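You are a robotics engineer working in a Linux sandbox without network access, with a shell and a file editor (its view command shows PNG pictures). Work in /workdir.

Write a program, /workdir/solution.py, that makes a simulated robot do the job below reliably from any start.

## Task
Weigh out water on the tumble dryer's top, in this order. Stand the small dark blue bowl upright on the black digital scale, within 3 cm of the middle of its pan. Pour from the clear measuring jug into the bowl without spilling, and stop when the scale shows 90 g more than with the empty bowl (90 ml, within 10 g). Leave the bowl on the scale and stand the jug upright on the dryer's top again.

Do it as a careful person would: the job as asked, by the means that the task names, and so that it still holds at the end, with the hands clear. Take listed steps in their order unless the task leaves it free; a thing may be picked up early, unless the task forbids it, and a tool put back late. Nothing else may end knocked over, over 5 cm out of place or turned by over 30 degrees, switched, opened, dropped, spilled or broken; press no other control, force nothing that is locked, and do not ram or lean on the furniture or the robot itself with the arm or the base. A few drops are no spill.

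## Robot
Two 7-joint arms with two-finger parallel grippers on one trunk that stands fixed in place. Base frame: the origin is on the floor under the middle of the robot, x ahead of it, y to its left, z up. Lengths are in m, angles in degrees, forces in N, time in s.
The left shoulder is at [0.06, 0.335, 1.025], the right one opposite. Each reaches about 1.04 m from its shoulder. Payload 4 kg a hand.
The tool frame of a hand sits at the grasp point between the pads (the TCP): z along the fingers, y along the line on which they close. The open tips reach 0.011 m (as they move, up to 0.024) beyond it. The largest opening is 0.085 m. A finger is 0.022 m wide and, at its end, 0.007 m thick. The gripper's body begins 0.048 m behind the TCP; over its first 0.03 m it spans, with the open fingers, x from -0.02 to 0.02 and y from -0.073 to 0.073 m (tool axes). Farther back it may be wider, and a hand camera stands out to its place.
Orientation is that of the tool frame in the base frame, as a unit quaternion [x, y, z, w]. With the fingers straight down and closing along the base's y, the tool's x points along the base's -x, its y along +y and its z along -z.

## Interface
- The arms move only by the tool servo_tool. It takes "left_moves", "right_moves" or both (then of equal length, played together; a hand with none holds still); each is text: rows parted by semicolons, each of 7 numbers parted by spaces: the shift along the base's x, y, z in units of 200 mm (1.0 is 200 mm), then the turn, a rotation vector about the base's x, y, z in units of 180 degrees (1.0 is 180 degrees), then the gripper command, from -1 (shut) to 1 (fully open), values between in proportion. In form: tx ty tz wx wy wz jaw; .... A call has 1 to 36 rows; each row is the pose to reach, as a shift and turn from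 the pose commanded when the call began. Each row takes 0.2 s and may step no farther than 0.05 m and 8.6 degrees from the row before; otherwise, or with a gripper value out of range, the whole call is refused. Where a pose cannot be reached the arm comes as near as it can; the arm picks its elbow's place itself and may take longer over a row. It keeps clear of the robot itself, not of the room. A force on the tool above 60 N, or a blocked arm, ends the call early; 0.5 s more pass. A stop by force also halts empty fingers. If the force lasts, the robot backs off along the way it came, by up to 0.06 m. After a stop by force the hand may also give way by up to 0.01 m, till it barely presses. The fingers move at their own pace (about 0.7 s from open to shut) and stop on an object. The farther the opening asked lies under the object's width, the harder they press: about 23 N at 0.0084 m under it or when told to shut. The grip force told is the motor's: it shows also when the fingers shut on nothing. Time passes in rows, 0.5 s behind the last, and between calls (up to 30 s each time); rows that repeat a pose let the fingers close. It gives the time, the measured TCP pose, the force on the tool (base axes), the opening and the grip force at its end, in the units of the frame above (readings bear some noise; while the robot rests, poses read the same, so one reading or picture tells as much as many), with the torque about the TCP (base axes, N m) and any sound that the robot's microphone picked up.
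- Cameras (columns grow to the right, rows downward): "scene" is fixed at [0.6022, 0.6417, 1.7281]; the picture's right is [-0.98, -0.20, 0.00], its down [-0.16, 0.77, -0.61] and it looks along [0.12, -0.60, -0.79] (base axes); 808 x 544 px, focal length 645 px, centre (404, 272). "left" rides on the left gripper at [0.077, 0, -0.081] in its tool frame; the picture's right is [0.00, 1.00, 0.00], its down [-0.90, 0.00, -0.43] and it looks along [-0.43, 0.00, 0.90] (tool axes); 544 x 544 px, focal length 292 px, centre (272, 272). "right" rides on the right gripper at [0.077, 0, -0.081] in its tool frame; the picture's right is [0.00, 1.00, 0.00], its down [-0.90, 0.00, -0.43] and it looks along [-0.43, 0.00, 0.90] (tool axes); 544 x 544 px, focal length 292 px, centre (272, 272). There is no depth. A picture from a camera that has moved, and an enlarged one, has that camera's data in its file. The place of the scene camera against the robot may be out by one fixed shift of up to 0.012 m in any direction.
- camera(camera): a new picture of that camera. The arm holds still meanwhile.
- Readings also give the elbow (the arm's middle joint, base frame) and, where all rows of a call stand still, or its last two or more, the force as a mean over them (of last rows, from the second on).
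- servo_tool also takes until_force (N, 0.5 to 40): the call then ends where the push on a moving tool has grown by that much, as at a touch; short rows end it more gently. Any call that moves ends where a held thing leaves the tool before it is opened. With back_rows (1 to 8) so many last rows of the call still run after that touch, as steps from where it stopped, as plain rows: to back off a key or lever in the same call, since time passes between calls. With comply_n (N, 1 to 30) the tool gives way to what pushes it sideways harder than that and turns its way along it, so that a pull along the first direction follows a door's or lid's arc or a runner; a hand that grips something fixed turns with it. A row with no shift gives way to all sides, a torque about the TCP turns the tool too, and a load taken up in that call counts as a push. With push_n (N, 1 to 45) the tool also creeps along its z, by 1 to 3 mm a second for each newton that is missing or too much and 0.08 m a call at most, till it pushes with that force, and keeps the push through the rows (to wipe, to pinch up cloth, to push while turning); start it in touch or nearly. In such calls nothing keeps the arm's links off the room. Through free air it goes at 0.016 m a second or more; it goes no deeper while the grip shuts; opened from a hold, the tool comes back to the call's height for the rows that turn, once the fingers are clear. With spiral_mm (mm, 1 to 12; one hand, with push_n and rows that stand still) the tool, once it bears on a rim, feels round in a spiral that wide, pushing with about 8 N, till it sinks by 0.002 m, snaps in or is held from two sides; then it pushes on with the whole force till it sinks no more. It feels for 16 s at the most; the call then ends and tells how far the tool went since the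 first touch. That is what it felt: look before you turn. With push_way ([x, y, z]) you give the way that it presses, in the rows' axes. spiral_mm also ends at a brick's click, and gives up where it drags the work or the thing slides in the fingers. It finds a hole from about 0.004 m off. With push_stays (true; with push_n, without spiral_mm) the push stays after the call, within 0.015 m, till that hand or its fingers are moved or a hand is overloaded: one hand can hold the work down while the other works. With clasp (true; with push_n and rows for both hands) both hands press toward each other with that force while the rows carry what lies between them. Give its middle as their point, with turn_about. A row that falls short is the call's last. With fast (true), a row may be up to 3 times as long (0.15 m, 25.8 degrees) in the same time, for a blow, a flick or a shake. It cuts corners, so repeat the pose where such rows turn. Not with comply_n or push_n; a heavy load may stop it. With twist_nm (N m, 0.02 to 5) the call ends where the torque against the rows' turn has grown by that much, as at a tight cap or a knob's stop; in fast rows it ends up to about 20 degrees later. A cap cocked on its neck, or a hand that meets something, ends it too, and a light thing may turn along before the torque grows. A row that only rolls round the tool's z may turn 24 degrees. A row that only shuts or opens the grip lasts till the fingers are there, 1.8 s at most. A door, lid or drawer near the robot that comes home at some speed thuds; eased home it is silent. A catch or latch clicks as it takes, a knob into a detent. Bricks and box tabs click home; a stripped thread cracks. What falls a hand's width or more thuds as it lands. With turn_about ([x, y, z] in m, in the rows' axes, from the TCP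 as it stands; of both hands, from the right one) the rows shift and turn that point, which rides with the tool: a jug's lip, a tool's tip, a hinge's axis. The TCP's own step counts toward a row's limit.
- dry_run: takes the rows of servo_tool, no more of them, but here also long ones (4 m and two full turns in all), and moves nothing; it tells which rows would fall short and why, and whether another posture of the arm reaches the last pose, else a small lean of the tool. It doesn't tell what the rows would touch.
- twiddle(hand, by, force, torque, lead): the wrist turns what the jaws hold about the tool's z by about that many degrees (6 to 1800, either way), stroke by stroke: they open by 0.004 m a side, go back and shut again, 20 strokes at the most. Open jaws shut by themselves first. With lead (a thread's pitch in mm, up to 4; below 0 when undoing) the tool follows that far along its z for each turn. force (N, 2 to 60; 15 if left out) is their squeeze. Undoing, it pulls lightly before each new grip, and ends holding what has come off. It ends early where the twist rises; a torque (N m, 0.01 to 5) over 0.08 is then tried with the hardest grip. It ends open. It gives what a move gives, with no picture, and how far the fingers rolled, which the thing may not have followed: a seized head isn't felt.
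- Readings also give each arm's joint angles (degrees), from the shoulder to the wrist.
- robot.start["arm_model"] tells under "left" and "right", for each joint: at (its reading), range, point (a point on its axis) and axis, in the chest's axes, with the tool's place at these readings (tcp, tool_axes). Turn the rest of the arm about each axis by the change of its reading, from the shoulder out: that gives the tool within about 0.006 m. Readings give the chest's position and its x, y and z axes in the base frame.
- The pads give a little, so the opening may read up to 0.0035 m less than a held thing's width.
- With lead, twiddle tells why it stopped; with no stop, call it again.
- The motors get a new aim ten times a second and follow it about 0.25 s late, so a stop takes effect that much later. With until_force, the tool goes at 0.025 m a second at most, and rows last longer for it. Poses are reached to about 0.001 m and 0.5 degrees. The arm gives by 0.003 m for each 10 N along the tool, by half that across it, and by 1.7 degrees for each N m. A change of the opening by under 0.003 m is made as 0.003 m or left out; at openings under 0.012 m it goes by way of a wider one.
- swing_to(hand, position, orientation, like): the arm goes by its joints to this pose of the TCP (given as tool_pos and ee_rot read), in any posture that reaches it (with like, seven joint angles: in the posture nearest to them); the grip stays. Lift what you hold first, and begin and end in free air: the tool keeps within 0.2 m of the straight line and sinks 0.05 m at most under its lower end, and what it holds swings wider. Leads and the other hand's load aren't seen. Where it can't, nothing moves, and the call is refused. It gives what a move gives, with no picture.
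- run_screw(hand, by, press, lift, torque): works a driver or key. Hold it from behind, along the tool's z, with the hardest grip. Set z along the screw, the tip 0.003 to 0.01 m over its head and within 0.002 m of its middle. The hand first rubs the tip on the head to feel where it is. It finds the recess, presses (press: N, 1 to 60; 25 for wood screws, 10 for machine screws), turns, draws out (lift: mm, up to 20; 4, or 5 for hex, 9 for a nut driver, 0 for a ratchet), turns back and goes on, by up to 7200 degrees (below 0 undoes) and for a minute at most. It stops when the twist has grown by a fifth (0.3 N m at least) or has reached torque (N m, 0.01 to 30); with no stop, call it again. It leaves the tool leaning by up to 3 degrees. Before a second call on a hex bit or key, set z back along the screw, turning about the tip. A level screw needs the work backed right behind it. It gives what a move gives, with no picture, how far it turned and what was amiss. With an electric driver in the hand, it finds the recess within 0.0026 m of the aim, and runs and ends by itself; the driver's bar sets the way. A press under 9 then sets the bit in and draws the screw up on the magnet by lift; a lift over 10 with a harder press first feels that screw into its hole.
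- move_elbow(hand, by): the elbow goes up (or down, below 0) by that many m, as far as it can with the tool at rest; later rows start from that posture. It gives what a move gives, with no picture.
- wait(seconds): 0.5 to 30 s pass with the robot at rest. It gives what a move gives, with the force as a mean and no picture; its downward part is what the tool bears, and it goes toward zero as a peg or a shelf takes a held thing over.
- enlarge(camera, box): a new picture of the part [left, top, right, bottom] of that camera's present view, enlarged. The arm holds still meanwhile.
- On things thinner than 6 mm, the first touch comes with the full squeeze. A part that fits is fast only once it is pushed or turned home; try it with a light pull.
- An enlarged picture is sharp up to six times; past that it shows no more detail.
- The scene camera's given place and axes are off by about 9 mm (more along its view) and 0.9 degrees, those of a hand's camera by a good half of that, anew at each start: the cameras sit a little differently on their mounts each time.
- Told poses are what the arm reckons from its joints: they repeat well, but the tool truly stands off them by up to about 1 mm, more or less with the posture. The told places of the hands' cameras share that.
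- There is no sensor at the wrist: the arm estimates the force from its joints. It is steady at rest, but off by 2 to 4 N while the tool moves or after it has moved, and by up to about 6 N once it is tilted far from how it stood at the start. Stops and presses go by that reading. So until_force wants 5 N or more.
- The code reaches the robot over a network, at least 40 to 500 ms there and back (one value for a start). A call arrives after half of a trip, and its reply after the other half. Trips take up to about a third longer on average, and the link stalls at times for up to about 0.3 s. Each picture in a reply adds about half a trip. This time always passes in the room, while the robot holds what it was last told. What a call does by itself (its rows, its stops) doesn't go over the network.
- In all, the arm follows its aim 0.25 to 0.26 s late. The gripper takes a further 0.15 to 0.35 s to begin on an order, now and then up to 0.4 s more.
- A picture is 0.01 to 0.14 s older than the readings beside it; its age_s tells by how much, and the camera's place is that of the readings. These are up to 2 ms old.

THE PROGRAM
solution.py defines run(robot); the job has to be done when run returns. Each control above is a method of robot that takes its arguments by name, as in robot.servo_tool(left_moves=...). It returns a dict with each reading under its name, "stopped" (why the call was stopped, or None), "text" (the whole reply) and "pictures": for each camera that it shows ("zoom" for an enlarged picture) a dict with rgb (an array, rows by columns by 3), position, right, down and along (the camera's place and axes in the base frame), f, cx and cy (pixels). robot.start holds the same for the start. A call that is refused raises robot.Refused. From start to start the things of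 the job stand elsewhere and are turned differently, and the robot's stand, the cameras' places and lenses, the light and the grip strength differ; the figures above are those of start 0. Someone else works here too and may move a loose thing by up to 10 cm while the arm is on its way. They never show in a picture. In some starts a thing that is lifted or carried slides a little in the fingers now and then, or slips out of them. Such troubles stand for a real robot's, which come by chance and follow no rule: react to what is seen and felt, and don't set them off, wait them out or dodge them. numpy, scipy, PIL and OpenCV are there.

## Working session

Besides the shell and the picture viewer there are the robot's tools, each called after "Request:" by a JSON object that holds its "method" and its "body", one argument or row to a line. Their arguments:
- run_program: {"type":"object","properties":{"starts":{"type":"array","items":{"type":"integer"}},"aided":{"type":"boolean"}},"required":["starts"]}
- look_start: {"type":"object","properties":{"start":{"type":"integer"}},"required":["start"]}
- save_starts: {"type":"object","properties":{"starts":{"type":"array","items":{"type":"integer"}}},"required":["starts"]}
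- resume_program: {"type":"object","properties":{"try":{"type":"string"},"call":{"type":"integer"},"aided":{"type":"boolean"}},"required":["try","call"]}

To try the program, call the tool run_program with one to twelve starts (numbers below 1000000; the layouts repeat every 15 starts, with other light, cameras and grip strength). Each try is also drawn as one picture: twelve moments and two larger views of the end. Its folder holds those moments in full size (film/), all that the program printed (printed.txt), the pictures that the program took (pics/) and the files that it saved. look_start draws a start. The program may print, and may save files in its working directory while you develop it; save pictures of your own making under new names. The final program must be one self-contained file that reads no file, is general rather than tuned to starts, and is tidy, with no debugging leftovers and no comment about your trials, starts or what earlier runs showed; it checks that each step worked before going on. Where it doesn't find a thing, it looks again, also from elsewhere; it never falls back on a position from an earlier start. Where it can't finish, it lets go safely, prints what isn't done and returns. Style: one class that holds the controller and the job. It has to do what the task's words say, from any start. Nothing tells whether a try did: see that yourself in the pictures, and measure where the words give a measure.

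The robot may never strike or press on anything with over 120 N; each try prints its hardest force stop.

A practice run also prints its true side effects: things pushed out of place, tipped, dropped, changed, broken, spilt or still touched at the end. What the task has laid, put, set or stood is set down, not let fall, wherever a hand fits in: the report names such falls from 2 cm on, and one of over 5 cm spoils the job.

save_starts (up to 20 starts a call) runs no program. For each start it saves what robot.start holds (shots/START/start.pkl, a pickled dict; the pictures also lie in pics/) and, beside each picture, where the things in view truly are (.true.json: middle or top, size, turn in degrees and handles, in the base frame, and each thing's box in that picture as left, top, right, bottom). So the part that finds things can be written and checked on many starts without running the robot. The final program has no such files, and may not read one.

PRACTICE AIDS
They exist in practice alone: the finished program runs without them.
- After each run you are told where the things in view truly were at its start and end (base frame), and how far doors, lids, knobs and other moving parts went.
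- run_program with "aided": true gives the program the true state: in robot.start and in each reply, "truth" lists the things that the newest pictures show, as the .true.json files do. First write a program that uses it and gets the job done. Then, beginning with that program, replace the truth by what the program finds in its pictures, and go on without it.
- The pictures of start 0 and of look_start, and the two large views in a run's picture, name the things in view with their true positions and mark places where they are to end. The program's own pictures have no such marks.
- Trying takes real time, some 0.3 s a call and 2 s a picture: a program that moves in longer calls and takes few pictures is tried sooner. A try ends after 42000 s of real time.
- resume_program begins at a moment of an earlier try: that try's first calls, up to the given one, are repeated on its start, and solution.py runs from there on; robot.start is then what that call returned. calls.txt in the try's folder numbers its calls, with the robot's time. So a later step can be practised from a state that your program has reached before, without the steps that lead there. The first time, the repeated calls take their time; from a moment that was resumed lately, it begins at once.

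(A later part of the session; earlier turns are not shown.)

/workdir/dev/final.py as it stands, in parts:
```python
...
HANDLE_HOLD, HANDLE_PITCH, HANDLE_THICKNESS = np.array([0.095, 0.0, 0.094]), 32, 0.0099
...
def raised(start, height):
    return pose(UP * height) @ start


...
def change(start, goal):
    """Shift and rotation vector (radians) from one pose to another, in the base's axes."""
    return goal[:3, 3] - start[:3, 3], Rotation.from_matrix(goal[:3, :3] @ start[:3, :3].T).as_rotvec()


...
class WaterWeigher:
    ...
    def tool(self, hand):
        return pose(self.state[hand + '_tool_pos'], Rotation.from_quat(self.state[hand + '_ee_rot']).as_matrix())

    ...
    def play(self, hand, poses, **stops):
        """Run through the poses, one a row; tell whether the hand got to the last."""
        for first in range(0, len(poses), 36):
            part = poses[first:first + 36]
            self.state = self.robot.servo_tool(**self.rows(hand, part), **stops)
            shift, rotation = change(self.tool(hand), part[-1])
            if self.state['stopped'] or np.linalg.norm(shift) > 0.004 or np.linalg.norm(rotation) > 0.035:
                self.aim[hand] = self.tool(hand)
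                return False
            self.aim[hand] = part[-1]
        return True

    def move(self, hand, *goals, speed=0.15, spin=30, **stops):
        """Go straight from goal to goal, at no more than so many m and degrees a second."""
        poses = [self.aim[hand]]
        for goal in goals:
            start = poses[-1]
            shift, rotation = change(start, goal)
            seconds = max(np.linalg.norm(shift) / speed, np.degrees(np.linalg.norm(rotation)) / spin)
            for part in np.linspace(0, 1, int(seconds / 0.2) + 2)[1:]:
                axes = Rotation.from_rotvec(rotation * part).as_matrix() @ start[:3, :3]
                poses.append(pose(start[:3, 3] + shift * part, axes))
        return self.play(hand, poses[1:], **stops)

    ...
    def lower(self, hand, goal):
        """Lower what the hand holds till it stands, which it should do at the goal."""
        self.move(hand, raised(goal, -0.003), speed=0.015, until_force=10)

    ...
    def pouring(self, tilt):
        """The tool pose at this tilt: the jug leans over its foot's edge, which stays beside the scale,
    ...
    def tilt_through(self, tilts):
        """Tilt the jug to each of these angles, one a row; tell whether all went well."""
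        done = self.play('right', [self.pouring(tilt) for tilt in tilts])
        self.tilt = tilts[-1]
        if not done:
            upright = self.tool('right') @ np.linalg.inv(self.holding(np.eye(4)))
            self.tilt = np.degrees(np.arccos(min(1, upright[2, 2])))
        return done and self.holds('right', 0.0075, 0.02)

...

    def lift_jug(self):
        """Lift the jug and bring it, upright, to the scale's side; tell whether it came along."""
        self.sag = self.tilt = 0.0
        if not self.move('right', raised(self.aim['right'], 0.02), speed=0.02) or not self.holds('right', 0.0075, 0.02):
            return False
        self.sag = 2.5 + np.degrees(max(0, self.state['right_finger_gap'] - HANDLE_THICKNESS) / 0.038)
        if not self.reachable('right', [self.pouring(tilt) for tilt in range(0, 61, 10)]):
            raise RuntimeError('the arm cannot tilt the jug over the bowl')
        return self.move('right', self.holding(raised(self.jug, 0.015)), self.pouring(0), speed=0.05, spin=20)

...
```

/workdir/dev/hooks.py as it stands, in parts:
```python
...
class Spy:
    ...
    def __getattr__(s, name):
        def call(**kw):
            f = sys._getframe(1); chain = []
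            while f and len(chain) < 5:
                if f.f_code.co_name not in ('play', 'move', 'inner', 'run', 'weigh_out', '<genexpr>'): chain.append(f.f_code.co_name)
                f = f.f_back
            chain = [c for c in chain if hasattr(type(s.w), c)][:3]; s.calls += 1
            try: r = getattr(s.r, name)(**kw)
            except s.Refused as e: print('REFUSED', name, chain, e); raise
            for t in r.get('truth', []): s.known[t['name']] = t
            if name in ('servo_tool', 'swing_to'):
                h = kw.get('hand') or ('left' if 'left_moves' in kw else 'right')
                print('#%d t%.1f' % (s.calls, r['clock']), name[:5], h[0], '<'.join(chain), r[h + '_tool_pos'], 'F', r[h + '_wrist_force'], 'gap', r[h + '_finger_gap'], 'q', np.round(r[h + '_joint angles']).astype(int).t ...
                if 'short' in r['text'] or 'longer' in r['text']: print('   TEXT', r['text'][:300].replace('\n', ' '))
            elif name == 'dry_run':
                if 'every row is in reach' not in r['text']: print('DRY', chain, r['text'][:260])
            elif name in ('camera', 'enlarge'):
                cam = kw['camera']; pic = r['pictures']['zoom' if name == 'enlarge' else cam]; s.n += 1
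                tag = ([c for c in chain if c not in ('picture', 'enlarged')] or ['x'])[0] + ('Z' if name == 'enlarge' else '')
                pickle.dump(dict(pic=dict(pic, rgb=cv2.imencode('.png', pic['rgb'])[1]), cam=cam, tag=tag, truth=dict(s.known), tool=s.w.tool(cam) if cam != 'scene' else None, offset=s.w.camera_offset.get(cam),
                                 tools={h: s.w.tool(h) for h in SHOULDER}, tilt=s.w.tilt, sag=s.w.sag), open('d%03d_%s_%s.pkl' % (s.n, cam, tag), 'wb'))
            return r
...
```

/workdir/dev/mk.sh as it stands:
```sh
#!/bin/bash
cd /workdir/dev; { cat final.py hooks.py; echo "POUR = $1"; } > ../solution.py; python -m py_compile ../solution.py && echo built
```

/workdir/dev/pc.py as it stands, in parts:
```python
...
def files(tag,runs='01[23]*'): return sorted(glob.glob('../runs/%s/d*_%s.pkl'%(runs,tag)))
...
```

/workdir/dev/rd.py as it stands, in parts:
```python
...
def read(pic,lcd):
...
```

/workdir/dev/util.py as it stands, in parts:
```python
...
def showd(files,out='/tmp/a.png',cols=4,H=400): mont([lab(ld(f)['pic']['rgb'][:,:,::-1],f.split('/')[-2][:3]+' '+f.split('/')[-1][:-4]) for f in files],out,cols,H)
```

```bash
cd /workdir/runs; sed -n '53,58p' 015_start31/calls.txt | cut -c1-600; grep -B4 -A3 SHORT 015_start42/log.txt 015_start35/log.txt | cut -c10-230; grep -h "lower" 015*/log.txt | cut -c1-220
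```

```text
53 90.6 s servo_tool
54 93.6 s servo_tool
55 95.6 s servo_tool
56 98.5 s servo_tool
57 100.7 s servo_tool
58 102.1 s servo_tool
42/log.txt-#52 t109.9 servo r set_gap<pinch<turn_jug [0.7501, -0.2477, 0.9888] F [-0.8, 2.2, 1.8] gap 0.0052 q [3, 46, -7, 50, 3, 69, -5] 
42/log.txt-#53 t111.7 servo r turn_jug<take_jug [0.7494, -0.2487, 1.0031] F [-1.2, 1.7, -7.9] gap 0.0052 q [3, 46, -7, 48, 3, 71, -5] 
42/log.txt-#54 t115.3 servo r turn_jug<take_jug [0.7051, -0.2234, 1.0021] F [0.1, 1.2, -7.1] gap 0.0052 q [19, 43, 11, 53, 4, 74, -63] 
42/log.txt-#55 t117.4 servo r lower<turn_jug<take_jug [0.7045, -0.2234, 0.9896] F [-3.1, 1.2, 2.5] gap 0.0052 q [20, 43, 11, 56, 4, 71, -64] 
42/log.txt:   SHORT [array([ 0.0006,  0.    , -0.0043]), array([ 0.001 , -0.0003, -0.0041])]
42/log.txt-#56 t121.2 servo r set_gap<let_go_of_rim<turn_jug [0.7043, -0.2237, 0.9897] F [-1.1, 1.2, 0.9] gap 0.03 q [20, 43, 11, 56, 4, 71, -64] 
42/log.txt-#57 t123.2 servo r let_go_of_rim<turn_jug<take_jug [0.705, -0.223, 1.0551] F [-0.7, 0.5, -0.7] gap 0.03 q [19, 42, 11, 45, 4, 83, -62] 
42/log.txt:   SHORT [array([-0.0005, -0.0004,  0.0045]), array([-0.0014,  0.003 ,  0.0041])]
42/log.txt-#58 t124.5 servo r park<survey<take_jug [0.7053, -0.2232, 1.0892] F [0.3, 0.7, -0.2] gap 0.03 q [18, 43, 11, 37, 4, 90, -61] 
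42/log.txt-#59 t127.4 servo r set_gap<park<survey [0.7052, -0.2233, 1.0903] F [-1.1, 0.3, 0.1] gap 0.0852 q [18, 43, 11, 37, 4, 90, -61] 
42/log.txt-#60 t131.1 swing r swing<park<survey [0.5438, -0.1846, 1.1782] F [-0.9, 0.5, -2.0] gap 0.0852 q [21, 0, -4, 96, 20, 47, -35] 

35/log.txt-#70 t121.8 servo r tilt_through<tilt_through<tilt_to [0.7154, -0.2812, 0.9614] F [0.7, 1.8, -7.2] gap 0.0099 q [2, 31, -5, 114, -14, -25, 10] 
35/log.txt-  TILT max 11.25 end 0.00 rows 4 sag 2.50 True
35/log.txt-#71 t123.8 servo r stand_jug [0.6977, -0.3342, 0.9639] F [-0.6, 1.1, -7.9] gap 0.0099 q [-13, 30, -13, 118, 1, -26, 4] 
35/log.txt-#72 t125.8 servo r lower<stand_jug [0.6984, -0.336, 0.9493] F [-1.1, -1.5, 2.2] gap 0.0099 q [-12, 32, -12, 118, 1, -28, 5] 
35/log.txt:   SHORT [array([-0.0007,  0.0013, -0.0041]), array([-0.03  ,  0.0049,  0.0023])]
35/log.txt-#73 t129.2 servo r set_gap<let_go_of_handle<stand_jug [0.6981, -0.3369, 0.9491] F [-1.0, -1.2, -0.1] gap 0.0265 q [-11, 32, -11, 118, 0, -28, 7] 
35/log.txt-#74 t131.4 servo r let_go_of_handle<stand_jug [0.6297, -0.3383, 0.9874] F [1.2, -0.6, 1.2] gap 0.0265 q [-14, 21, -13, 128, 2, -26, 4] 
35/log.txt:   SHORT [array([ 0.0007, -0.0012,  0.0039]), array([ 0.0279, -0.004 , -0.0006])]
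35/log.txt-#75 t132.9 servo l park [0.5884, 0.0985, 1.0903] F [2.1, 1.2, 3.3] gap 0.0853 q [-27, 17, -48, 109, -38, 15, 5] 
35/log.txt-#76 t136.8 swing l swing<park [0.5445, 0.1849, 1.1788] F [0.7, 1.5, 1.6] gap 0.0853 q [1, 1, -25, 95, 20, 48, -36] 
35/log.txt-#77 t139.1 servo r park<survey [0.6295, -0.338, 1.0896] F [-0.7, 0.7, 0.3] gap 0.0265 q [-24, 9, -24, 118, 9, -5, -4] 
#18 t39.3 servo l lower<carry_bowl<centre_bowl [0.7594, 0.1065, 0.9121] F [-1.7, 0.5, 1.9] gap 0.0086 q [21, 44, 1, 75, 13, 29, -49] 
#38 t73.1 servo r lower<turn_jug<take_jug [0.6931, -0.1606, 0.9951] F [-1.0, -1.8, -8.5] gap 0.0059 q [43, 51, 33, 50, 9, 78, -90] STOP stopped in row 7 (right hand): the force on the tool changed by as much as was asked
#72 t120.9 servo r lower<stand_jug [0.7885, -0.2395, 0.9524] F [-0.2, 2.5, -4.3] gap 0.0097 q [32, 56, 64, 96, -120, 66, 103] STOP stopped in row 6 (right hand): the force on the tool changed by as much as was asked; the
#18 t40.3 servo l lower<carry_bowl<centre_bowl [0.7514, 0.0598, 0.9106] F [0.2, 0.3, 1.8] gap 0.0066 q [20, 50, -6, 60, 12, 46, -52] 
#55 t95.6 servo r lower<stand_jug [0.6893, -0.3152, 0.9485] F [-0.2, -3.1, 1.1] gap 0.0101 q [-29, 37, -36, 119, -10, -28, 28] 
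#24 t41.4 servo l lower<carry_bowl<centre_bowl [0.7443, 0.1071, 0.9112] F [-0.9, -0.1, 2.9] gap 0.0052 q [28, 47, 17, 67, -11, 44, -40] 
#44 t78.2 servo r lower<turn_jug<take_jug [0.7898, -0.1786, 0.9922] F [1.4, -1.7, -3.8] gap 0.0061 q [-13, 57, -42, 44, 7, 64, 46] STOP stopped in row 6 (right hand): the force on the tool changed by as much as was asked
#61 t111.2 servo r lower<turn_jug<take_jug [0.6877, -0.1378, 0.9882] F [0.4, -0.3, 0.9] gap 0.0052 q [-1, 48, -31, 51, 11, 76, 65] 
#95 t159.0 servo r lower<stand_jug [0.7394, -0.2343, 0.9512] F [-0.3, -3.7, -5.3] gap 0.0099 q [37, 39, 37, 110, 22, -24, -44] STOP stopped in row 6 (right hand): the force on the tool changed by as much as was asked; th
#21 t39.7 servo l lower<carry_bowl<centre_bowl [0.7548, 0.008, 0.9108] F [0.4, 0.7, 1.9] gap 0.0079 q [34, 50, 11, 65, 6, 36, -53] 
#41 t71.4 servo r lower<turn_jug<take_jug [0.6933, -0.2205, 0.9972] F [1.6, 2.3, -4.4] gap 0.0059 q [-20, 45, -42, 64, 10, 63, 59] STOP stopped in row 6 (right hand): the force on the tool changed by as much as was asked
#75 t118.8 servo r lower<stand_jug [0.7457, -0.3302, 0.9493] F [0.3, 1.7, -4.7] gap 0.0099 q [-8, 36, -9, 109, 2, -22, 3] STOP stopped in row 6 (right hand): the force on the tool changed by as much as was asked; the com
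#18 t39.7 servo l lower<carry_bowl<centre_bowl [0.702, 0.0034, 0.9109] F [0.7, 2.4, 3.5] gap 0.0082 q [28, 47, -2, 66, 12, 44, -59] 
#38 t73.6 servo r lower<turn_jug<take_jug [0.6471, -0.2207, 0.9879] F [-0.7, 0.5, -2.8] gap 0.0054 q [-12, 38, -30, 70, 8, 64, 57] 
#72 t125.8 servo r lower<stand_jug [0.6984, -0.336, 0.9493] F [-1.1, -1.5, 2.2] gap 0.0099 q [-12, 32, -12, 118, 1, -28, 5] 
#18 t40.8 servo l lower<carry_bowl<centre_bowl [0.6975, 0.0567, 0.9111] F [0.1, 1.6, 2.7] gap 0.008 q [30, 43, 6, 73, 5, 41, -57] 
#38 t79.8 servo r lower<turn_jug<take_jug [0.6544, -0.2231, 0.9881] F [1.2, 3.2, -0.9] gap 0.0055 q [24, 36, 14, 70, 4, 65, -65] 
#72 t141.6 servo r lower<stand_jug [0.6901, -0.2824, 0.9496] F [4.3, 0.2, -4.0] gap 0.0099 q [-35, 56, -71, 118, -47, -60, 68] STOP stopped in row 6 (right hand): the force on the tool changed by as much as was asked; th
#18 t36.3 servo l lower<carry_bowl<centre_bowl [0.742, 0.1057, 0.911] F [0.9, 0.2, 4.9] gap 0.0075 q [26, 46, 9, 66, 0, 44, -53] 
#38 t73.9 servo r lower<turn_jug<take_jug [0.7957, -0.1745, 0.989] F [-2.2, -4.1, -4.8] gap 0.0067 q [-12, 58, -40, 41, 5, 66, 49] 
#55 t108.6 servo r lower<turn_jug<take_jug [0.6921, -0.1348, 0.9887] F [-1.6, -0.6, -0.9] gap 0.0049 q [0, 49, -31, 49, 11, 76, 65] 
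#89 t163.7 servo r lower<stand_jug [0.7459, -0.2302, 0.9497] F [-2.0, 0.6, -3.1] gap 0.0099 q [26, 37, 21, 108, 5, -21, -20] STOP stopped in row 6 (right hand): the force on the tool changed by as much as was asked; the 
#18 t44.5 servo l lower<carry_bowl<centre_bowl [0.7606, 0.06, 0.9112] F [1.6, 1.0, 2.3] gap 0.008 q [32, 44, 13, 82, 3, 13, -39] 
#38 t84.3 servo r lower<turn_jug<take_jug [0.6976, -0.2128, 0.9932] F [-0.9, 0.3, -4.5] gap 0.0056 q [49, 51, 54, 63, -7, 65, -72] STOP stopped in row 6 (right hand): the force on the tool changed by as much as was asked
#55 t117.4 servo r lower<turn_jug<take_jug [0.7045, -0.2234, 0.9896] F [-3.1, 1.2, 2.5] gap 0.0052 q [20, 43, 11, 56, 4, 71, -64] 
#89 t174.1 servo r lower<stand_jug [0.7669, -0.2825, 0.949] F [-2.0, 1.8, -5.5] gap 0.01 q [-23, 42, -31, 103, 7, -16, 17] STOP stopped in row 6 (right hand): the force on the tool changed by as much as was asked; the co
```

```bash
cd /workdir/runs; grep -rhoi "[^.;]*commanded pose[^.;]*" --include=*.txt . | sort | uniq -c | sort -rn | head -5; for r in 015*; do grep -B6 "WATCH" $r/log.txt | grep "^#.* r \|WATCH" | sed -E 's/^#.*gap ([0-9.]+) q.*/\1/; s/WATCH True 140//' | tail -4 | tr '\n' ' '; grep -o "sag [0-9.]*" $r/log.txt | head -1; done; cd ../dev; python -c "
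from pc import *
F=files('left_watch','015_start37')[1:]+files('right_pour','015_start37')+files('left_watch','015_start30')[2:]+files('right_jug_is_there','015_start3[07]')+files('left_hover_over_bowl','015_start42')[-1:]
showd(F,'/tmp/a.png',4,450)
"
```

```text
     42  the commanded pose now lies on the row's line, as far along as the tool got
     10  the commanded pose now l
0.0101    tilt 0.0 ([0.776, -0.104, 0.932], -88.0, 1) 0.0101    tilt 15.0 ([0.776, -0.082, 0.946], -88.0, 15) sag 2.80
0.0101    tilt 0.0 ([0.774, -0.154, 0.935], -88.0, 0) 0.0101    tilt 15.0 ([0.774, -0.133, 0.949], -88.0, 15) sag 2.80
0.0107    tilt 0.0 ([0.766, -0.103, 0.933], -87.0, 1) 0.0107    tilt 15.0 ([0.767, -0.084, 0.947], -87.0, 16) sag 3.25
0.0099    tilt 0.0 ([0.774, -0.201, 0.934], -88.0, 1) 0.0103    tilt 15.0 ([0.773, -0.18, 0.949], -88.0, 15) sag 2.50
0.0099    tilt 0.0 ([0.724, -0.201, 0.936], -89.0, 0) 0.0099    tilt 15.0 ([0.724, -0.179, 0.949], -89.0, 15) sag 2.50
0.0115    tilt 0.0 ([0.723, -0.153, 0.931], -87.0, 2) 0.0115    tilt 15.0 ([0.723, -0.132, 0.945], -88.0, 18) sag 3.86
0.0099    tilt 0.0 ([0.769, -0.1, 0.935], -89.0, 1) 0.0099    tilt 15.0 ([0.769, -0.079, 0.949], -89.0, 16) sag 2.50
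0.01    tilt 0.0 ([0.773, -0.149, 0.933], -88.0, 1) 0.01    tilt 15.0 ([0.772, -0.129, 0.946], -87.0, 15) sag 2.65
```

View /tmp/a.png

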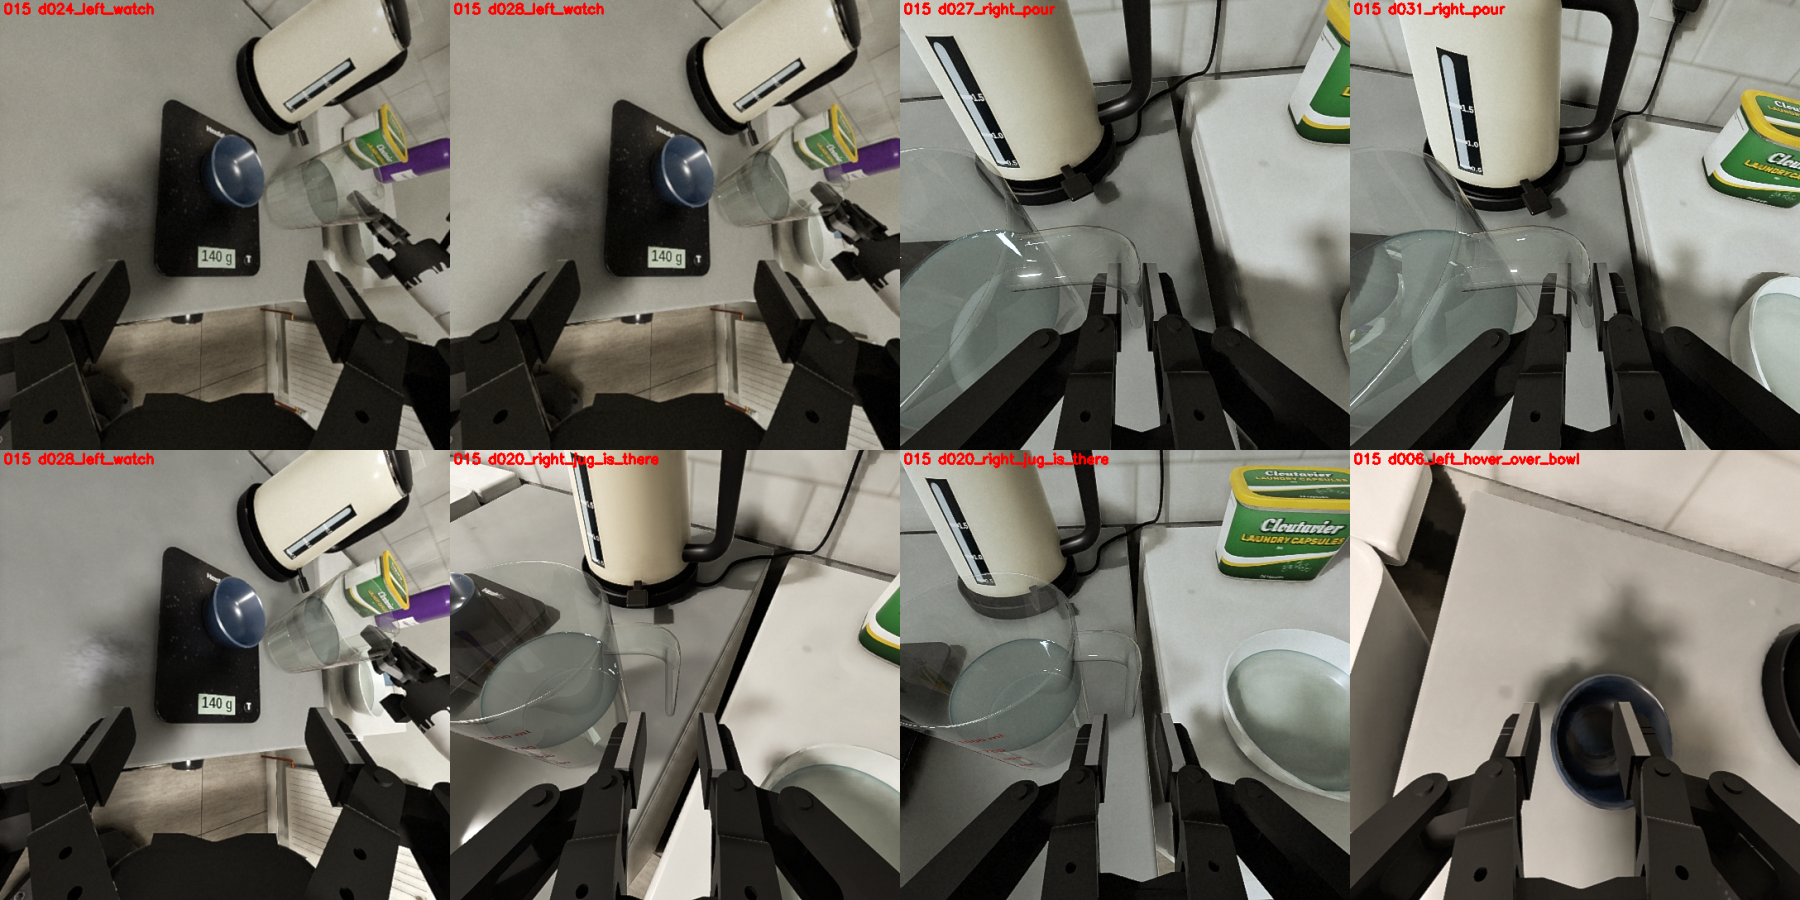

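```bash
cd /workdir; cat > solution.py <<'E'
def run(robot):
    def go(rows):
        r=robot.servo_tool(left_moves=rows); print({k:v for k,v in r.items() if k not in('truth','text','pictures') and not k.startswith('right')}); print(r['text'][:420].replace('\n',' | ')); print()
    go(';'.join('0 0 %f 0 0 0 1'%(0.2*k) for k in range(1,14)))
    go('0 0 -0.2 0 0 0 1;0 0 -0.4 0 0 0 1')
E
```

```text
(no output)
```

Request:
{"method": "run_program", "body": {
  "starts": [30],
  "aided": true
}}

```text
start 30: the program ran to its end; ended at 4 s after 2 calls; force stops 0; side effects: none; picture: runs/016_start30/film.png
truly, at the start (base frame, m): lather bowl middle [0.884, 0.25, 0.871], turned -145.0 degrees; powder scale pan top [0.768, 0.07, 0.868], turned -90.0 degrees; water jug middle [0.741, -0.163, 0.922], turned 62.0 degrees; tumble dryer top top [0.882, 0.05, 0.85], turned -90.0 degrees; powder scale tare button middle [0.664, 0.015, 0.869], slid to -0.0 (shut 0.0, open 0.002); tumble dryer start button middle [0.591, -0.205, 0.76], slid to -0.0 (shut 0.0, open 0.002); tumble dryer power button middle [0.591, -0.1, 0.76], slid to -0.0 (shut 0.0, open 0.002); tumble dryer program dial middle [0.583, 0.055, 0.776], turned to 0.0 degrees (shut 0.0, open 315.0)
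truly, at the end (base frame, m): lather bowl middle [0.884, 0.25, 0.871], turned -145.0 degrees; powder scale pan top [0.768, 0.07, 0.868], turned -90.0 degrees; water jug middle [0.741, -0.163, 0.922], turned 62.0 degrees; tumble dryer top top [0.882, 0.05, 0.85], turned -90.0 degrees; powder scale tare button middle [0.664, 0.015, 0.869], slid to -0.0 (shut 0.0, open 0.002); tumble dryer start button middle [0.591, -0.205, 0.76], slid to -0.0 (shut 0.0, open 0.002); tumble dryer power button middle [0.591, -0.1, 0.76], slid to -0.0 (shut 0.0, open 0.002)
truly, parts that move: powder scale tare button slides from 0 (shut) to 2 (open) mm: -0 at the start, -0 to -0 on the way, -0 at the end; tumble dryer start button slides from 0 (shut) to 2 (open) mm: -0 at the start, -0 to -0 on the way, -0 at the end; tumble dryer power button slides from 0 (shut) to 2 (open) mm: -0 at the start, -0 to -0 on the way, -0 at the end; tumble dryer program dial turns from 0 (shut) to 315 (open) degrees: 0 at the start, 0 to 0 on the way, 0 at the end
{'stopped': None, 'clock': 2.7, 'left_tool_pos': [0.4117, 0.2022, 1.2706], 'left_ee_rot': [0.001, 1.0, 0.0, 0.0], 'left_wrist_force': [-0.1, 0.7, -2.1], 'left_moment': [-0.09, 0.02, -0.16], 'left_finger_gap': 0.085, 'left_gripper_force': 0.0, 'left_joint angles': [19.1, 13.2, -1.0, 49.2, 0.2, 117.6, 160.1], 'left_elbow': [0.1521, 0.304, 1.435], 'left hand out of reach, approached as far as the arm can': 'row 3 (row 3: joint 6 at its end (1 is at the shoulder); short by 0.01 m and 0.0 degrees)', "left joints allow a turn about the tool's z of": [20.0, -340.0], 'chest position': [0.0001, -0.0001, 1.0249], 'chest axes': [[1.0, 0.0, 0.0], [0.0, 1.0, 0.0], [0.0, 0.0, 1.0]]}
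clock: 2.7 | left_tool_pos: [0.4117, 0.2022, 1.2706] | left_ee_rot: [0.001, 1.0, 0.0, 0.0] | left_wrist_force: [-0.1, 0.7, -2.1] | left_moment: [-0.09, 0.02, -0.16] | left_finger_gap: 0.085 | left_gripper_force: 0.0 | left_joint angles: [19.1, 13.2, -1.0, 49.2, 0.2, 117.6, 160.1] | left_elbow: [0.1521, 0.304, 1.435] | left hand out of reach, approached as far as the arm can: row 3 (row 3: joint 6 at its end (1 is at the shoulder); sho

{'stopped': None, 'clock': 3.8, 'left_tool_pos': [0.4116, 0.2028, 1.1911], 'left_ee_rot': [0.001, 1.0, -0.001, 0.001], 'left_wrist_force': [-0.1, -0.1, -0.1], 'left_moment': [0.08, 0.08, 0.1], 'left_finger_gap': 0.085, 'left_gripper_force': 0.0, 'left_joint angles': [18.0, 8.9, -2.1, 70.1, 0.3, 100.8, 160.0], 'left_elbow': [0.123, 0.3149, 1.4411], "left joints allow a turn about the tool's z of": [10.0, -340.0], 'chest position': [-0.0, -0.0001, 1.0249], 'chest axes': [[1.0, 0.0, 0.0001], [0.0, 1.0, 0.0], [-0.0001, 0.0, 1.0]]}
clock: 3.8 | left_tool_pos: [0.4116, 0.2028, 1.1911] | left_ee_rot: [0.001, 1.0, -0.001, 0.001] | left_wrist_force: [-0.1, -0.1, -0.1] | left_moment: [0.08, 0.08, 0.1] | left_finger_gap: 0.085 | left_gripper_force: 0.0 | left_joint angles: [18.0, 8.9, -2.1, 70.1, 0.3, 100.8, 160.0] | left_elbow: [0.123, 0.3149, 1.4411] | right_tool_pos: [0.4274, -0.1708, 1.137] | right_ee_rot: [0.001, 1.0, -0.001, 0.001] | right_wrist_force: [0.2, 0.0, 0.
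```

```bash
cd /workdir/dev; python - <<'E'
s=open('final.py').read()
old=s[s.index("            shift, rotation = change(self.tool(hand), part[-1])"):s.index("    def move(self, hand")]
new='''            off = np.linalg.norm(self.tool(hand)[:3, 3] - part[-1][:3, 3])
            if self.state['stopped'] or 'out of reach' in self.state['text'] or off > 0.012:
                self.aim[hand] = self.tool(hand)
                return False
            self.aim[hand] = part[-1]
        return True

'''
s=s.replace(old,new)
s=s.replace("self.move(hand, raised(goal, -0.003), speed=0.015, until_force=10)","self.move(hand, raised(goal, -0.002), speed=0.015, until_force=16)")
s=s.replace('''        self.sag = 2.5 + np.degrees(max(0, self.state['right_finger_gap'] - HANDLE_THICKNESS) / 0.038)
''','''        self.feel_sag()
''')
s=s.replace('''    def lift_jug(self):''','''    def feel_sag(self):
        """The jug's weight prises the fingers apart, the more the farther it sags."""
        sag = 2.9 + 2000 * max(0, self.state['right_finger_gap'] - HANDLE_THICKNESS)
        if abs(sag - self.sag) > 0.9:
            self.sag = sag

    def lift_jug(self):''')
s=s.replace('''        done = self.play('right', [self.pouring(tilt) for tilt in tilts])
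''','''        self.feel_sag()
        done = self.play('right', [self.pouring(tilt) for tilt in tilts])
''')
open('final.py','w').write(s)
h=open('hooks.py').read()
h=h.replace("if 'short' in r['text'] or 'longer' in r['text']: print('   TEXT', r['text'][:300].replace('\\n', ' '))","extra = {k: v for k, v in r.items() if not k.startswith(('left_', 'right_', 'chest')) and 'joints allow' not in k and k not in ('text', 'truth', 'pictures', 'clock', 'stopped')}\n                if extra: print('   TEXT', str(extra)[:300])")
open('hooks.py','w').write(h)
E
grep -n "extra" hooks.py | cut -c1-80; ./mk.sh True
```

```text
21:                extra = {k: v for k, v in r.items() if not k.startswith(('lef
22:                if extra: print('   TEXT', str(extra)[:300])
built
```

Request:
{"method": "run_program", "body": {
  "starts": [31,34,37,38,40,44],
  "aided": true
}}

```text
start 31: the program ran to its end; ended at 142 s after 80 calls; force stops 0; side effects: none; picture: runs/017_start31/film.png
truly, at the start (base frame, m): lather bowl middle [0.695, 0.184, 0.871], turned -60.0 degrees; powder scale pan top [0.768, 0.02, 0.868], turned -90.0 degrees; water jug middle [0.686, -0.235, 0.922], turned -84.0 degrees; tumble dryer top top [0.882, 0.0, 0.85], turned -90.0 degrees; powder scale tare button middle [0.664, -0.035, 0.869], slid to -0.0 (shut 0.0, open 0.002); tumble dryer program dial middle [0.583, 0.005, 0.776], turned to 0.0 degrees (shut 0.0, open 315.0); tumble dryer water tank middle [0.665, 0.188, 0.768], slid to 0.0 (shut 0.0, open 0.2)
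truly, at the end (base frame, m): lather bowl middle [0.771, 0.019, 0.889], turned -56.0 degrees; powder scale pan top [0.768, 0.02, 0.868], turned -90.0 degrees; water jug middle [0.689, -0.231, 0.922], turned -81.0 degrees; tumble dryer top top [0.882, 0.0, 0.85], turned -90.0 degrees; powder scale tare button middle [0.664, -0.035, 0.869], slid to -0.0 (shut 0.0, open 0.002); powder scale middle [0.75, 0.02, 0.859], turned -90.0 degrees; tumble dryer start button middle [0.591, -0.255, 0.76], slid to -0.0 (shut 0.0, open 0.002); tumble dryer water tank middle [0.665, 0.188, 0.768], slid to 0.0 (shut 0.0, open 0.2); tumble dryer program dial middle [0.583, 0.005, 0.776], turned to 0.0 degrees (shut 0.0, open 315.0)
truly, parts that move: powder scale tare button slides from 0 (shut) to 2 (open) mm: -0 at the start, -0 to -0 on the way, -0 at the end; tumble dryer program dial turns from 0 (shut) to 315 (open) degrees: 0 at the start, 0 to 0 on the way, 0 at the end; tumble dryer water tank slides from 0 (shut) to 200 (open) mm: 0 at the start, 0 to 0 on the way, 0 at the end; tumble dryer power button slides from 0 (shut) to 2 (open) mm: -0 at the start, -0 to -0 on the way, -0 at the end; tumble dryer start button slides from 0 (shut) to 2 (open) mm: -0 at the start, -0 to -0 on the way, -0 at the end; kettle switch turns from 0 (shut) to 14 (open) degrees: 0 at the start, 0 to 0 on the way, 0 at the end; kettle lid turns from 0 (shut) to 82 (open) degrees: -0 at the start, -0 to -0 on the way, -0 at the end; washing machine soap drawer slides from 0 (shut) to 200 (open) mm: 0 at the start, 0 to 0 on the way, 0 at the end

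start 34: the program ran to its end; ended at 172 s after 95 calls; force stops 0; side effects: none; picture: runs/017_start34/film.png
truly, at the start (base frame, m): lather bowl middle [0.833, 0.22, 0.871], turned -9.0 degrees; powder scale pan top [0.768, 0.07, 0.868], turned -90.0 degrees; water jug middle [0.789, -0.174, 0.922], turned -149.0 degrees; tumble dryer top top [0.882, 0.05, 0.85], turned -90.0 degrees
truly, at the end (base frame, m): lather bowl middle [0.769, 0.063, 0.889], turned -6.0 degrees; powder scale pan top [0.768, 0.07, 0.868], turned -90.0 degrees; water jug middle [0.75, -0.154, 0.922], turned -88.0 degrees; tumble dryer top top [0.882, 0.05, 0.85], turned -90.0 degrees; powder scale tare button middle [0.664, 0.015, 0.869], slid to -0.0 (shut 0.0, open 0.002); powder scale middle [0.75, 0.07, 0.859], turned -90.0 degrees; tumble dryer program dial middle [0.583, 0.055, 0.776], turned to 0.0 degrees (shut 0.0, open 315.0); vinegar bowl middle [0.74, -0.41, 0.876], turned -90.0 degrees; tumble dryer water tank middle [0.665, 0.238, 0.768], slid to 0.0 (shut 0.0, open 0.2)
truly, parts that move: powder scale tare button slides from 0 (shut) to 2 (open) mm: -0 at the start, -0 to -0 on the way, -0 at the end; tumble dryer program dial turns from 0 (shut) to 315 (open) degrees: 0 at the start, 0 to 0 on the way, 0 at the end; tumble dryer water tank slides from 0 (shut) to 200 (open) mm: 0 at the start, 0 to 0 on the way, 0 at the end; tumble dryer start button slides from 0 (shut) to 2 (open) mm: -0 at the start, -0 to -0 on the way, -0 at the end; tumble dryer power button slides from 0 (shut) to 2 (open) mm: -0 at the start, -0 to -0 on the way, -0 at the end; kettle lid turns from 0 (shut) to 82 (open) degrees: -0 at the start, -0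 to -0 on the way, -0 at the end; kettle switch turns from 0 (shut) to 14 (open) degrees: 0 at the start, 0 to 0 on the way, 0 at the end; washing machine soap drawer slides from 0 (shut) to 200 (open) mm: 0 at the start, 0 to 0 on the way, 0 at the end

start 37: the program ran to its end; ended at 196 s after 95 calls; force stops 0; side effects: none; picture: runs/017_start37/film.png
truly, at the start (base frame, m): lather bowl middle [0.813, 0.2, 0.871], turned 153.0 degrees; powder scale pan top [0.718, 0.02, 0.868], turned -90.0 degrees; water jug middle [0.664, -0.235, 0.922], turned -16.0 degrees; tumble dryer top top [0.832, 0.0, 0.85], turned -90.0 degrees; powder scale tare button middle [0.614, -0.035, 0.869], slid to -0.0 (shut 0.0, open 0.002); tumble dryer power button middle [0.541, -0.15, 0.76], slid to -0.0 (shut 0.0, open 0.002); tumble dryer start button middle [0.541, -0.255, 0.76], slid to -0.0 (shut 0.0, open 0.002); tumble dryer program dial middle [0.533, 0.005, 0.776], turned to 0.0 degrees (shut 0.0, open 315.0); powder scale middle [0.7, 0.02, 0.859], turned -90.0 degrees
truly, at the end (base frame, m): lather bowl middle [0.72, 0.018, 0.889], turned 157.0 degrees; powder scale pan top [0.718, 0.02, 0.868], turned -90.0 degrees; water jug middle [0.703, -0.2, 0.922], turned -91.0 degrees; tumble dryer top top [0.832, 0.0, 0.85], turned -90.0 degrees; powder scale tare button middle [0.614, -0.035, 0.869], slid to -0.0 (shut 0.0, open 0.002); powder scale middle [0.7, 0.02, 0.859], turned -90.0 degrees; tumble dryer water tank middle [0.615, 0.188, 0.768], slid to 0.0 (shut 0.0, open 0.2); tumble dryer power button middle [0.541, -0.15, 0.76], slid to -0.0 (shut 0.0, open 0.002); kettle switch middle [0.853, -0.177, 0.888], turned to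 0.0 degrees (shut 0.0, open 14.0); kettle lid middle [0.951, -0.125, 1.065], turned to -0.0 degrees (shut 0.0, open 82.0); vinegar bowl middle [0.69, -0.46, 0.876], turned -90.0 degrees; tumble dryer program dial middle [0.533, 0.005, 0.776], turned to 0.0 degrees (shut 0.0, open 315.0)
truly, parts that move: powder scale tare button slides from 0 (shut) to 2 (open) mm: -0 at the start, -0 to -0 on the way, -0 at the end; tumble dryer power button slides from 0 (shut) to 2 (open) mm: -0 at the start, -0 to -0 on the way, -0 at the end; tumble dryer start button slides from 0 (shut) to 2 (open) mm: -0 at the start, -0 to -0 on the way, -0 at the end; tumble dryer program dial turns from 0 (shut) to 315 (open) degrees: 0 at the start, 0 to 0 on the way, 0 at the end; tumble dryer water tank slides from 0 (shut) to 200 (open) mm: 0 at the start, 0 to 0 on the way, 0 at the end; kettle switch turns from 0 (shut) to 14 (open) degrees: 0 at the start, 0 to 0 on the way, 0 at the end; kettle lid turns from 0 (shut) to 82 (open) degrees: -0 at the start, -0 to -0 on the way, -0 at the end; cold tap turns from 0 (shut) to 85 (open) degrees: 0 at the start, 0 to 0 on the way, 0 at the end

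start 38: the program ran to its end; ended at 140 s after 87 calls; force stops 0; side effects: none; picture: runs/017_start38/film.png
truly, at the start (base frame, m): lather bowl middle [0.888, 0.2, 0.871], turned -174.0 degrees; powder scale pan top [0.718, 0.07, 0.868], turned -90.0 degrees; water jug middle [0.758, -0.137, 0.922], turned -77.0 degrees; tumble dryer top top [0.832, 0.05, 0.85], turned -90.0 degrees; powder scale tare button middle [0.614, 0.015, 0.869], slid to -0.0 (shut 0.0, open 0.002); tumble dryer start button middle [0.541, -0.205, 0.76], slid to -0.0 (shut 0.0, open 0.002); tumble dryer power button middle [0.541, -0.1, 0.76], slid to -0.0 (shut 0.0, open 0.002); tumble dryer program dial middle [0.533, 0.055, 0.776], turned to 0.0 degrees (shut 0.0, open 315.0); vinegar bowl middle [0.69, -0.41, 0.876], turned -90.0 degrees; powder scale middle [0.7, 0.07, 0.859], turned -90.0 degrees
truly, at the end (base frame, m): lather bowl middle [0.715, 0.075, 0.889], turned -173.0 degrees; powder scale pan top [0.718, 0.07, 0.868], turned -90.0 degrees; water jug middle [0.76, -0.135, 0.922], turned -75.0 degrees; tumble dryer top top [0.832, 0.05, 0.85], turned -90.0 degrees; powder scale tare button middle [0.614, 0.015, 0.869], slid to -0.0 (shut 0.0, open 0.002); powder scale middle [0.7, 0.07, 0.859], turned -90.0 degrees; vinegar bowl middle [0.69, -0.41, 0.876], turned -90.0 degrees; tumble dryer water tank middle [0.615, 0.238, 0.768], slid to 0.0 (shut 0.0, open 0.2); tumble dryer program dial middle [0.533, 0.055, 0.776], turned to 0.0 degrees (shut 0.0, open 315.0); kettle switch middle [0.853, -0.127, 0.888], turned to 0.0 degrees (shut 0.0, open 14.0); kettle lid middle [0.951, -0.075, 1.065], turned to -0.0 degrees (shut 0.0, open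 82.0)
truly, parts that move: powder scale tare button slides from 0 (shut) to 2 (open) mm: -0 at the start, -0 to -0 on the way, -0 at the end; tumble dryer start button slides from 0 (shut) to 2 (open) mm: -0 at the start, -0 to -0 on the way, -0 at the end; tumble dryer power button slides from 0 (shut) to 2 (open) mm: -0 at the start, -0 to -0 on the way, -0 at the end; tumble dryer program dial turns from 0 (shut) to 315 (open) degrees: 0 at the start, 0 to 0 on the way, 0 at the end; tumble dryer water tank slides from 0 (shut) to 200 (open) mm: 0 at the start, 0 to 0 on the way, 0 at the end; kettle switch turns from 0 (shut) to 14 (open) degrees: 0 at the start, 0 to 0 on the way, 0 at the end; kettle lid turns from 0 (shut) to 82 (open) degrees: -0 at the start, -0 to -0 on the way, -0 at the end; cold tap turns from 0 (shut) to 85 (open) degrees: 0 at the start, 0 to 0 on the way, 0 at the end

start 40: the program ran to its end; ended at 155 s after 93 calls; force stops 0; side effects: none; picture: runs/017_start40/film.png
truly, at the start (base frame, m): lather bowl middle [0.981, 0.244, 0.871], turned 141.0 degrees; powder scale pan top [0.818, 0.02, 0.868], turned -90.0 degrees; water jug middle [0.83, -0.209, 0.922], turned -137.0 degrees; tumble dryer top top [0.932, 0.0, 0.85], turned -90.0 degrees; powder scale tare button middle [0.714, -0.035, 0.869], slid to -0.0 (shut 0.0, open 0.002); tumble dryer power button middle [0.641, -0.15, 0.76], slid to -0.0 (shut 0.0, open 0.002); tumble dryer program dial middle [0.633, 0.005, 0.776], turned to 0.0 degrees (shut 0.0, open 315.0); tumble dryer start button middle [0.641, -0.255, 0.76], slid to -0.0 (shut 0.0, open 0.002)
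truly, at the end (base frame, m): lather bowl middle [0.819, 0.021, 0.889], turned 140.0 degrees; powder scale pan top [0.818, 0.02, 0.868], turned -90.0 degrees; water jug middle [0.805, -0.199, 0.922], turned -85.0 degrees; tumble dryer top top [0.932, 0.0, 0.85], turned -90.0 degrees; powder scale tare button middle [0.714, -0.035, 0.869], slid to -0.0 (shut 0.0, open 0.002); tumble dryer power button middle [0.641, -0.15, 0.76], slid to -0.0 (shut 0.0, open 0.002); tumble dryer start button middle [0.641, -0.255, 0.76], slid to -0.0 (shut 0.0, open 0.002); powder scale middle [0.8, 0.02, 0.859], turned -90.0 degrees; tumble dryer water tank middle [0.715, 0.188, 0.768], slid to 0.0 (shut 0.0, open 0.2)
truly, parts that move: powder scale tare button slides from 0 (shut) to 2 (open) mm: -0 at the start, -0 to -0 on the way, -0 at the end; tumble dryer power button slides from 0 (shut) to 2 (open) mm: -0 at the start, -0 to -0 on the way, -0 at the end; tumble dryer program dial turns from 0 (shut) to 315 (open) degrees: 0 at the start, 0 to 0 on the way, 0 at the end; tumble dryer start button slides from 0 (shut) to 2 (open) mm: -0 at the start, -0 to -0 on the way, -0 at the end; tumble dryer water tank slides from 0 (shut) to 200 (open) mm: 0 at the start, 0 to 0 on the way, 0 at the end; cold tap turns from 0 (shut) to 85 (open) degrees: 0 at the start, 0 to 0 on the way, 0 at the end; tap spout turns from 0 (shut) to 60 (open) degrees: 0 at the start, 0 to 0 on the way, 0 at the end; kettle lid turns from 0 (shut) to 82 (open) degrees: -0 at the start, -0 to -0 on the way, -0 at the end

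start 44: the program ran to its end; ended at 105 s after 59 calls; force stops 0; side effects: none; picture: runs/017_start44/film.png
truly, at the start (base frame, m): lather bowl middle [0.985, 0.159, 0.871], turned -9.0 degrees; powder scale pan top [0.768, 0.07, 0.868], turned -90.0 degrees; water jug middle [0.801, -0.182, 0.922], turned -89.0 degrees; tumble dryer top top [0.882, 0.05, 0.85], turned -90.0 degrees; powder scale tare button middle [0.664, 0.015, 0.869], slid to -0.0 (shut 0.0, open 0.002); tumble dryer power button middle [0.591, -0.1, 0.76], slid to -0.0 (shut 0.0, open 0.002); tumble dryer start button middle [0.591, -0.205, 0.76], slid to -0.0 (shut 0.0, open 0.002); tumble dryer program dial middle [0.583, 0.055, 0.776], turned to 0.0 degrees (shut 0.0, open 315.0)
truly, at the end (base frame, m): lather bowl middle [0.767, 0.074, 0.889], turned -6.0 degrees; powder scale pan top [0.768, 0.07, 0.868], turned -90.0 degrees; water jug middle [0.802, -0.176, 0.922], turned -86.0 degrees; tumble dryer top top [0.882, 0.05, 0.85], turned -90.0 degrees; powder scale tare button middle [0.664, 0.015, 0.869], slid to -0.0 (shut 0.0, open 0.002); powder scale middle [0.75, 0.07, 0.859], turned -90.0 degrees; tumble dryer program dial middle [0.583, 0.055, 0.776], turned to 0.0 degrees (shut 0.0, open 315.0); vinegar bowl middle [0.74, -0.41, 0.876], turned -90.0 degrees; tumble dryer water tank middle [0.665, 0.238, 0.768], slid to 0.0 (shut 0.0, open 0.2)
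truly, parts that move: powder scale tare button slides from 0 (shut) to 2 (open) mm: -0 at the start, -0 to -0 on the way, -0 at the end; tumble dryer power button slides from 0 (shut) to 2 (open) mm: -0 at the start, -0 to -0 on the way, -0 at the end; tumble dryer start button slides from 0 (shut) to 2 (open) mm: -0 at the start, -0 to -0 on the way, -0 at the end; tumble dryer program dial turns from 0 (shut) to 315 (open) degrees: 0 at the start, 0 to 0 on the way, 0 at the end; tumble dryer water tank slides from 0 (shut) to 200 (open) mm: 0 at the start, 0 to 0 on the way, 0 at the end; kettle lid turns from 0 (shut) to 82 (open) degrees: -0 at the start, -0 to -0 on the way, -0 at the end; kettle switch turns from 0 (shut) to 14 (open) degrees: 0 at the start, 0 to 0 on the way, 0 at the end; cold tap turns from 0 (shut) to 85 (open) degrees: 0 at the start, 0 to 0 on the way, 0 at the end
```

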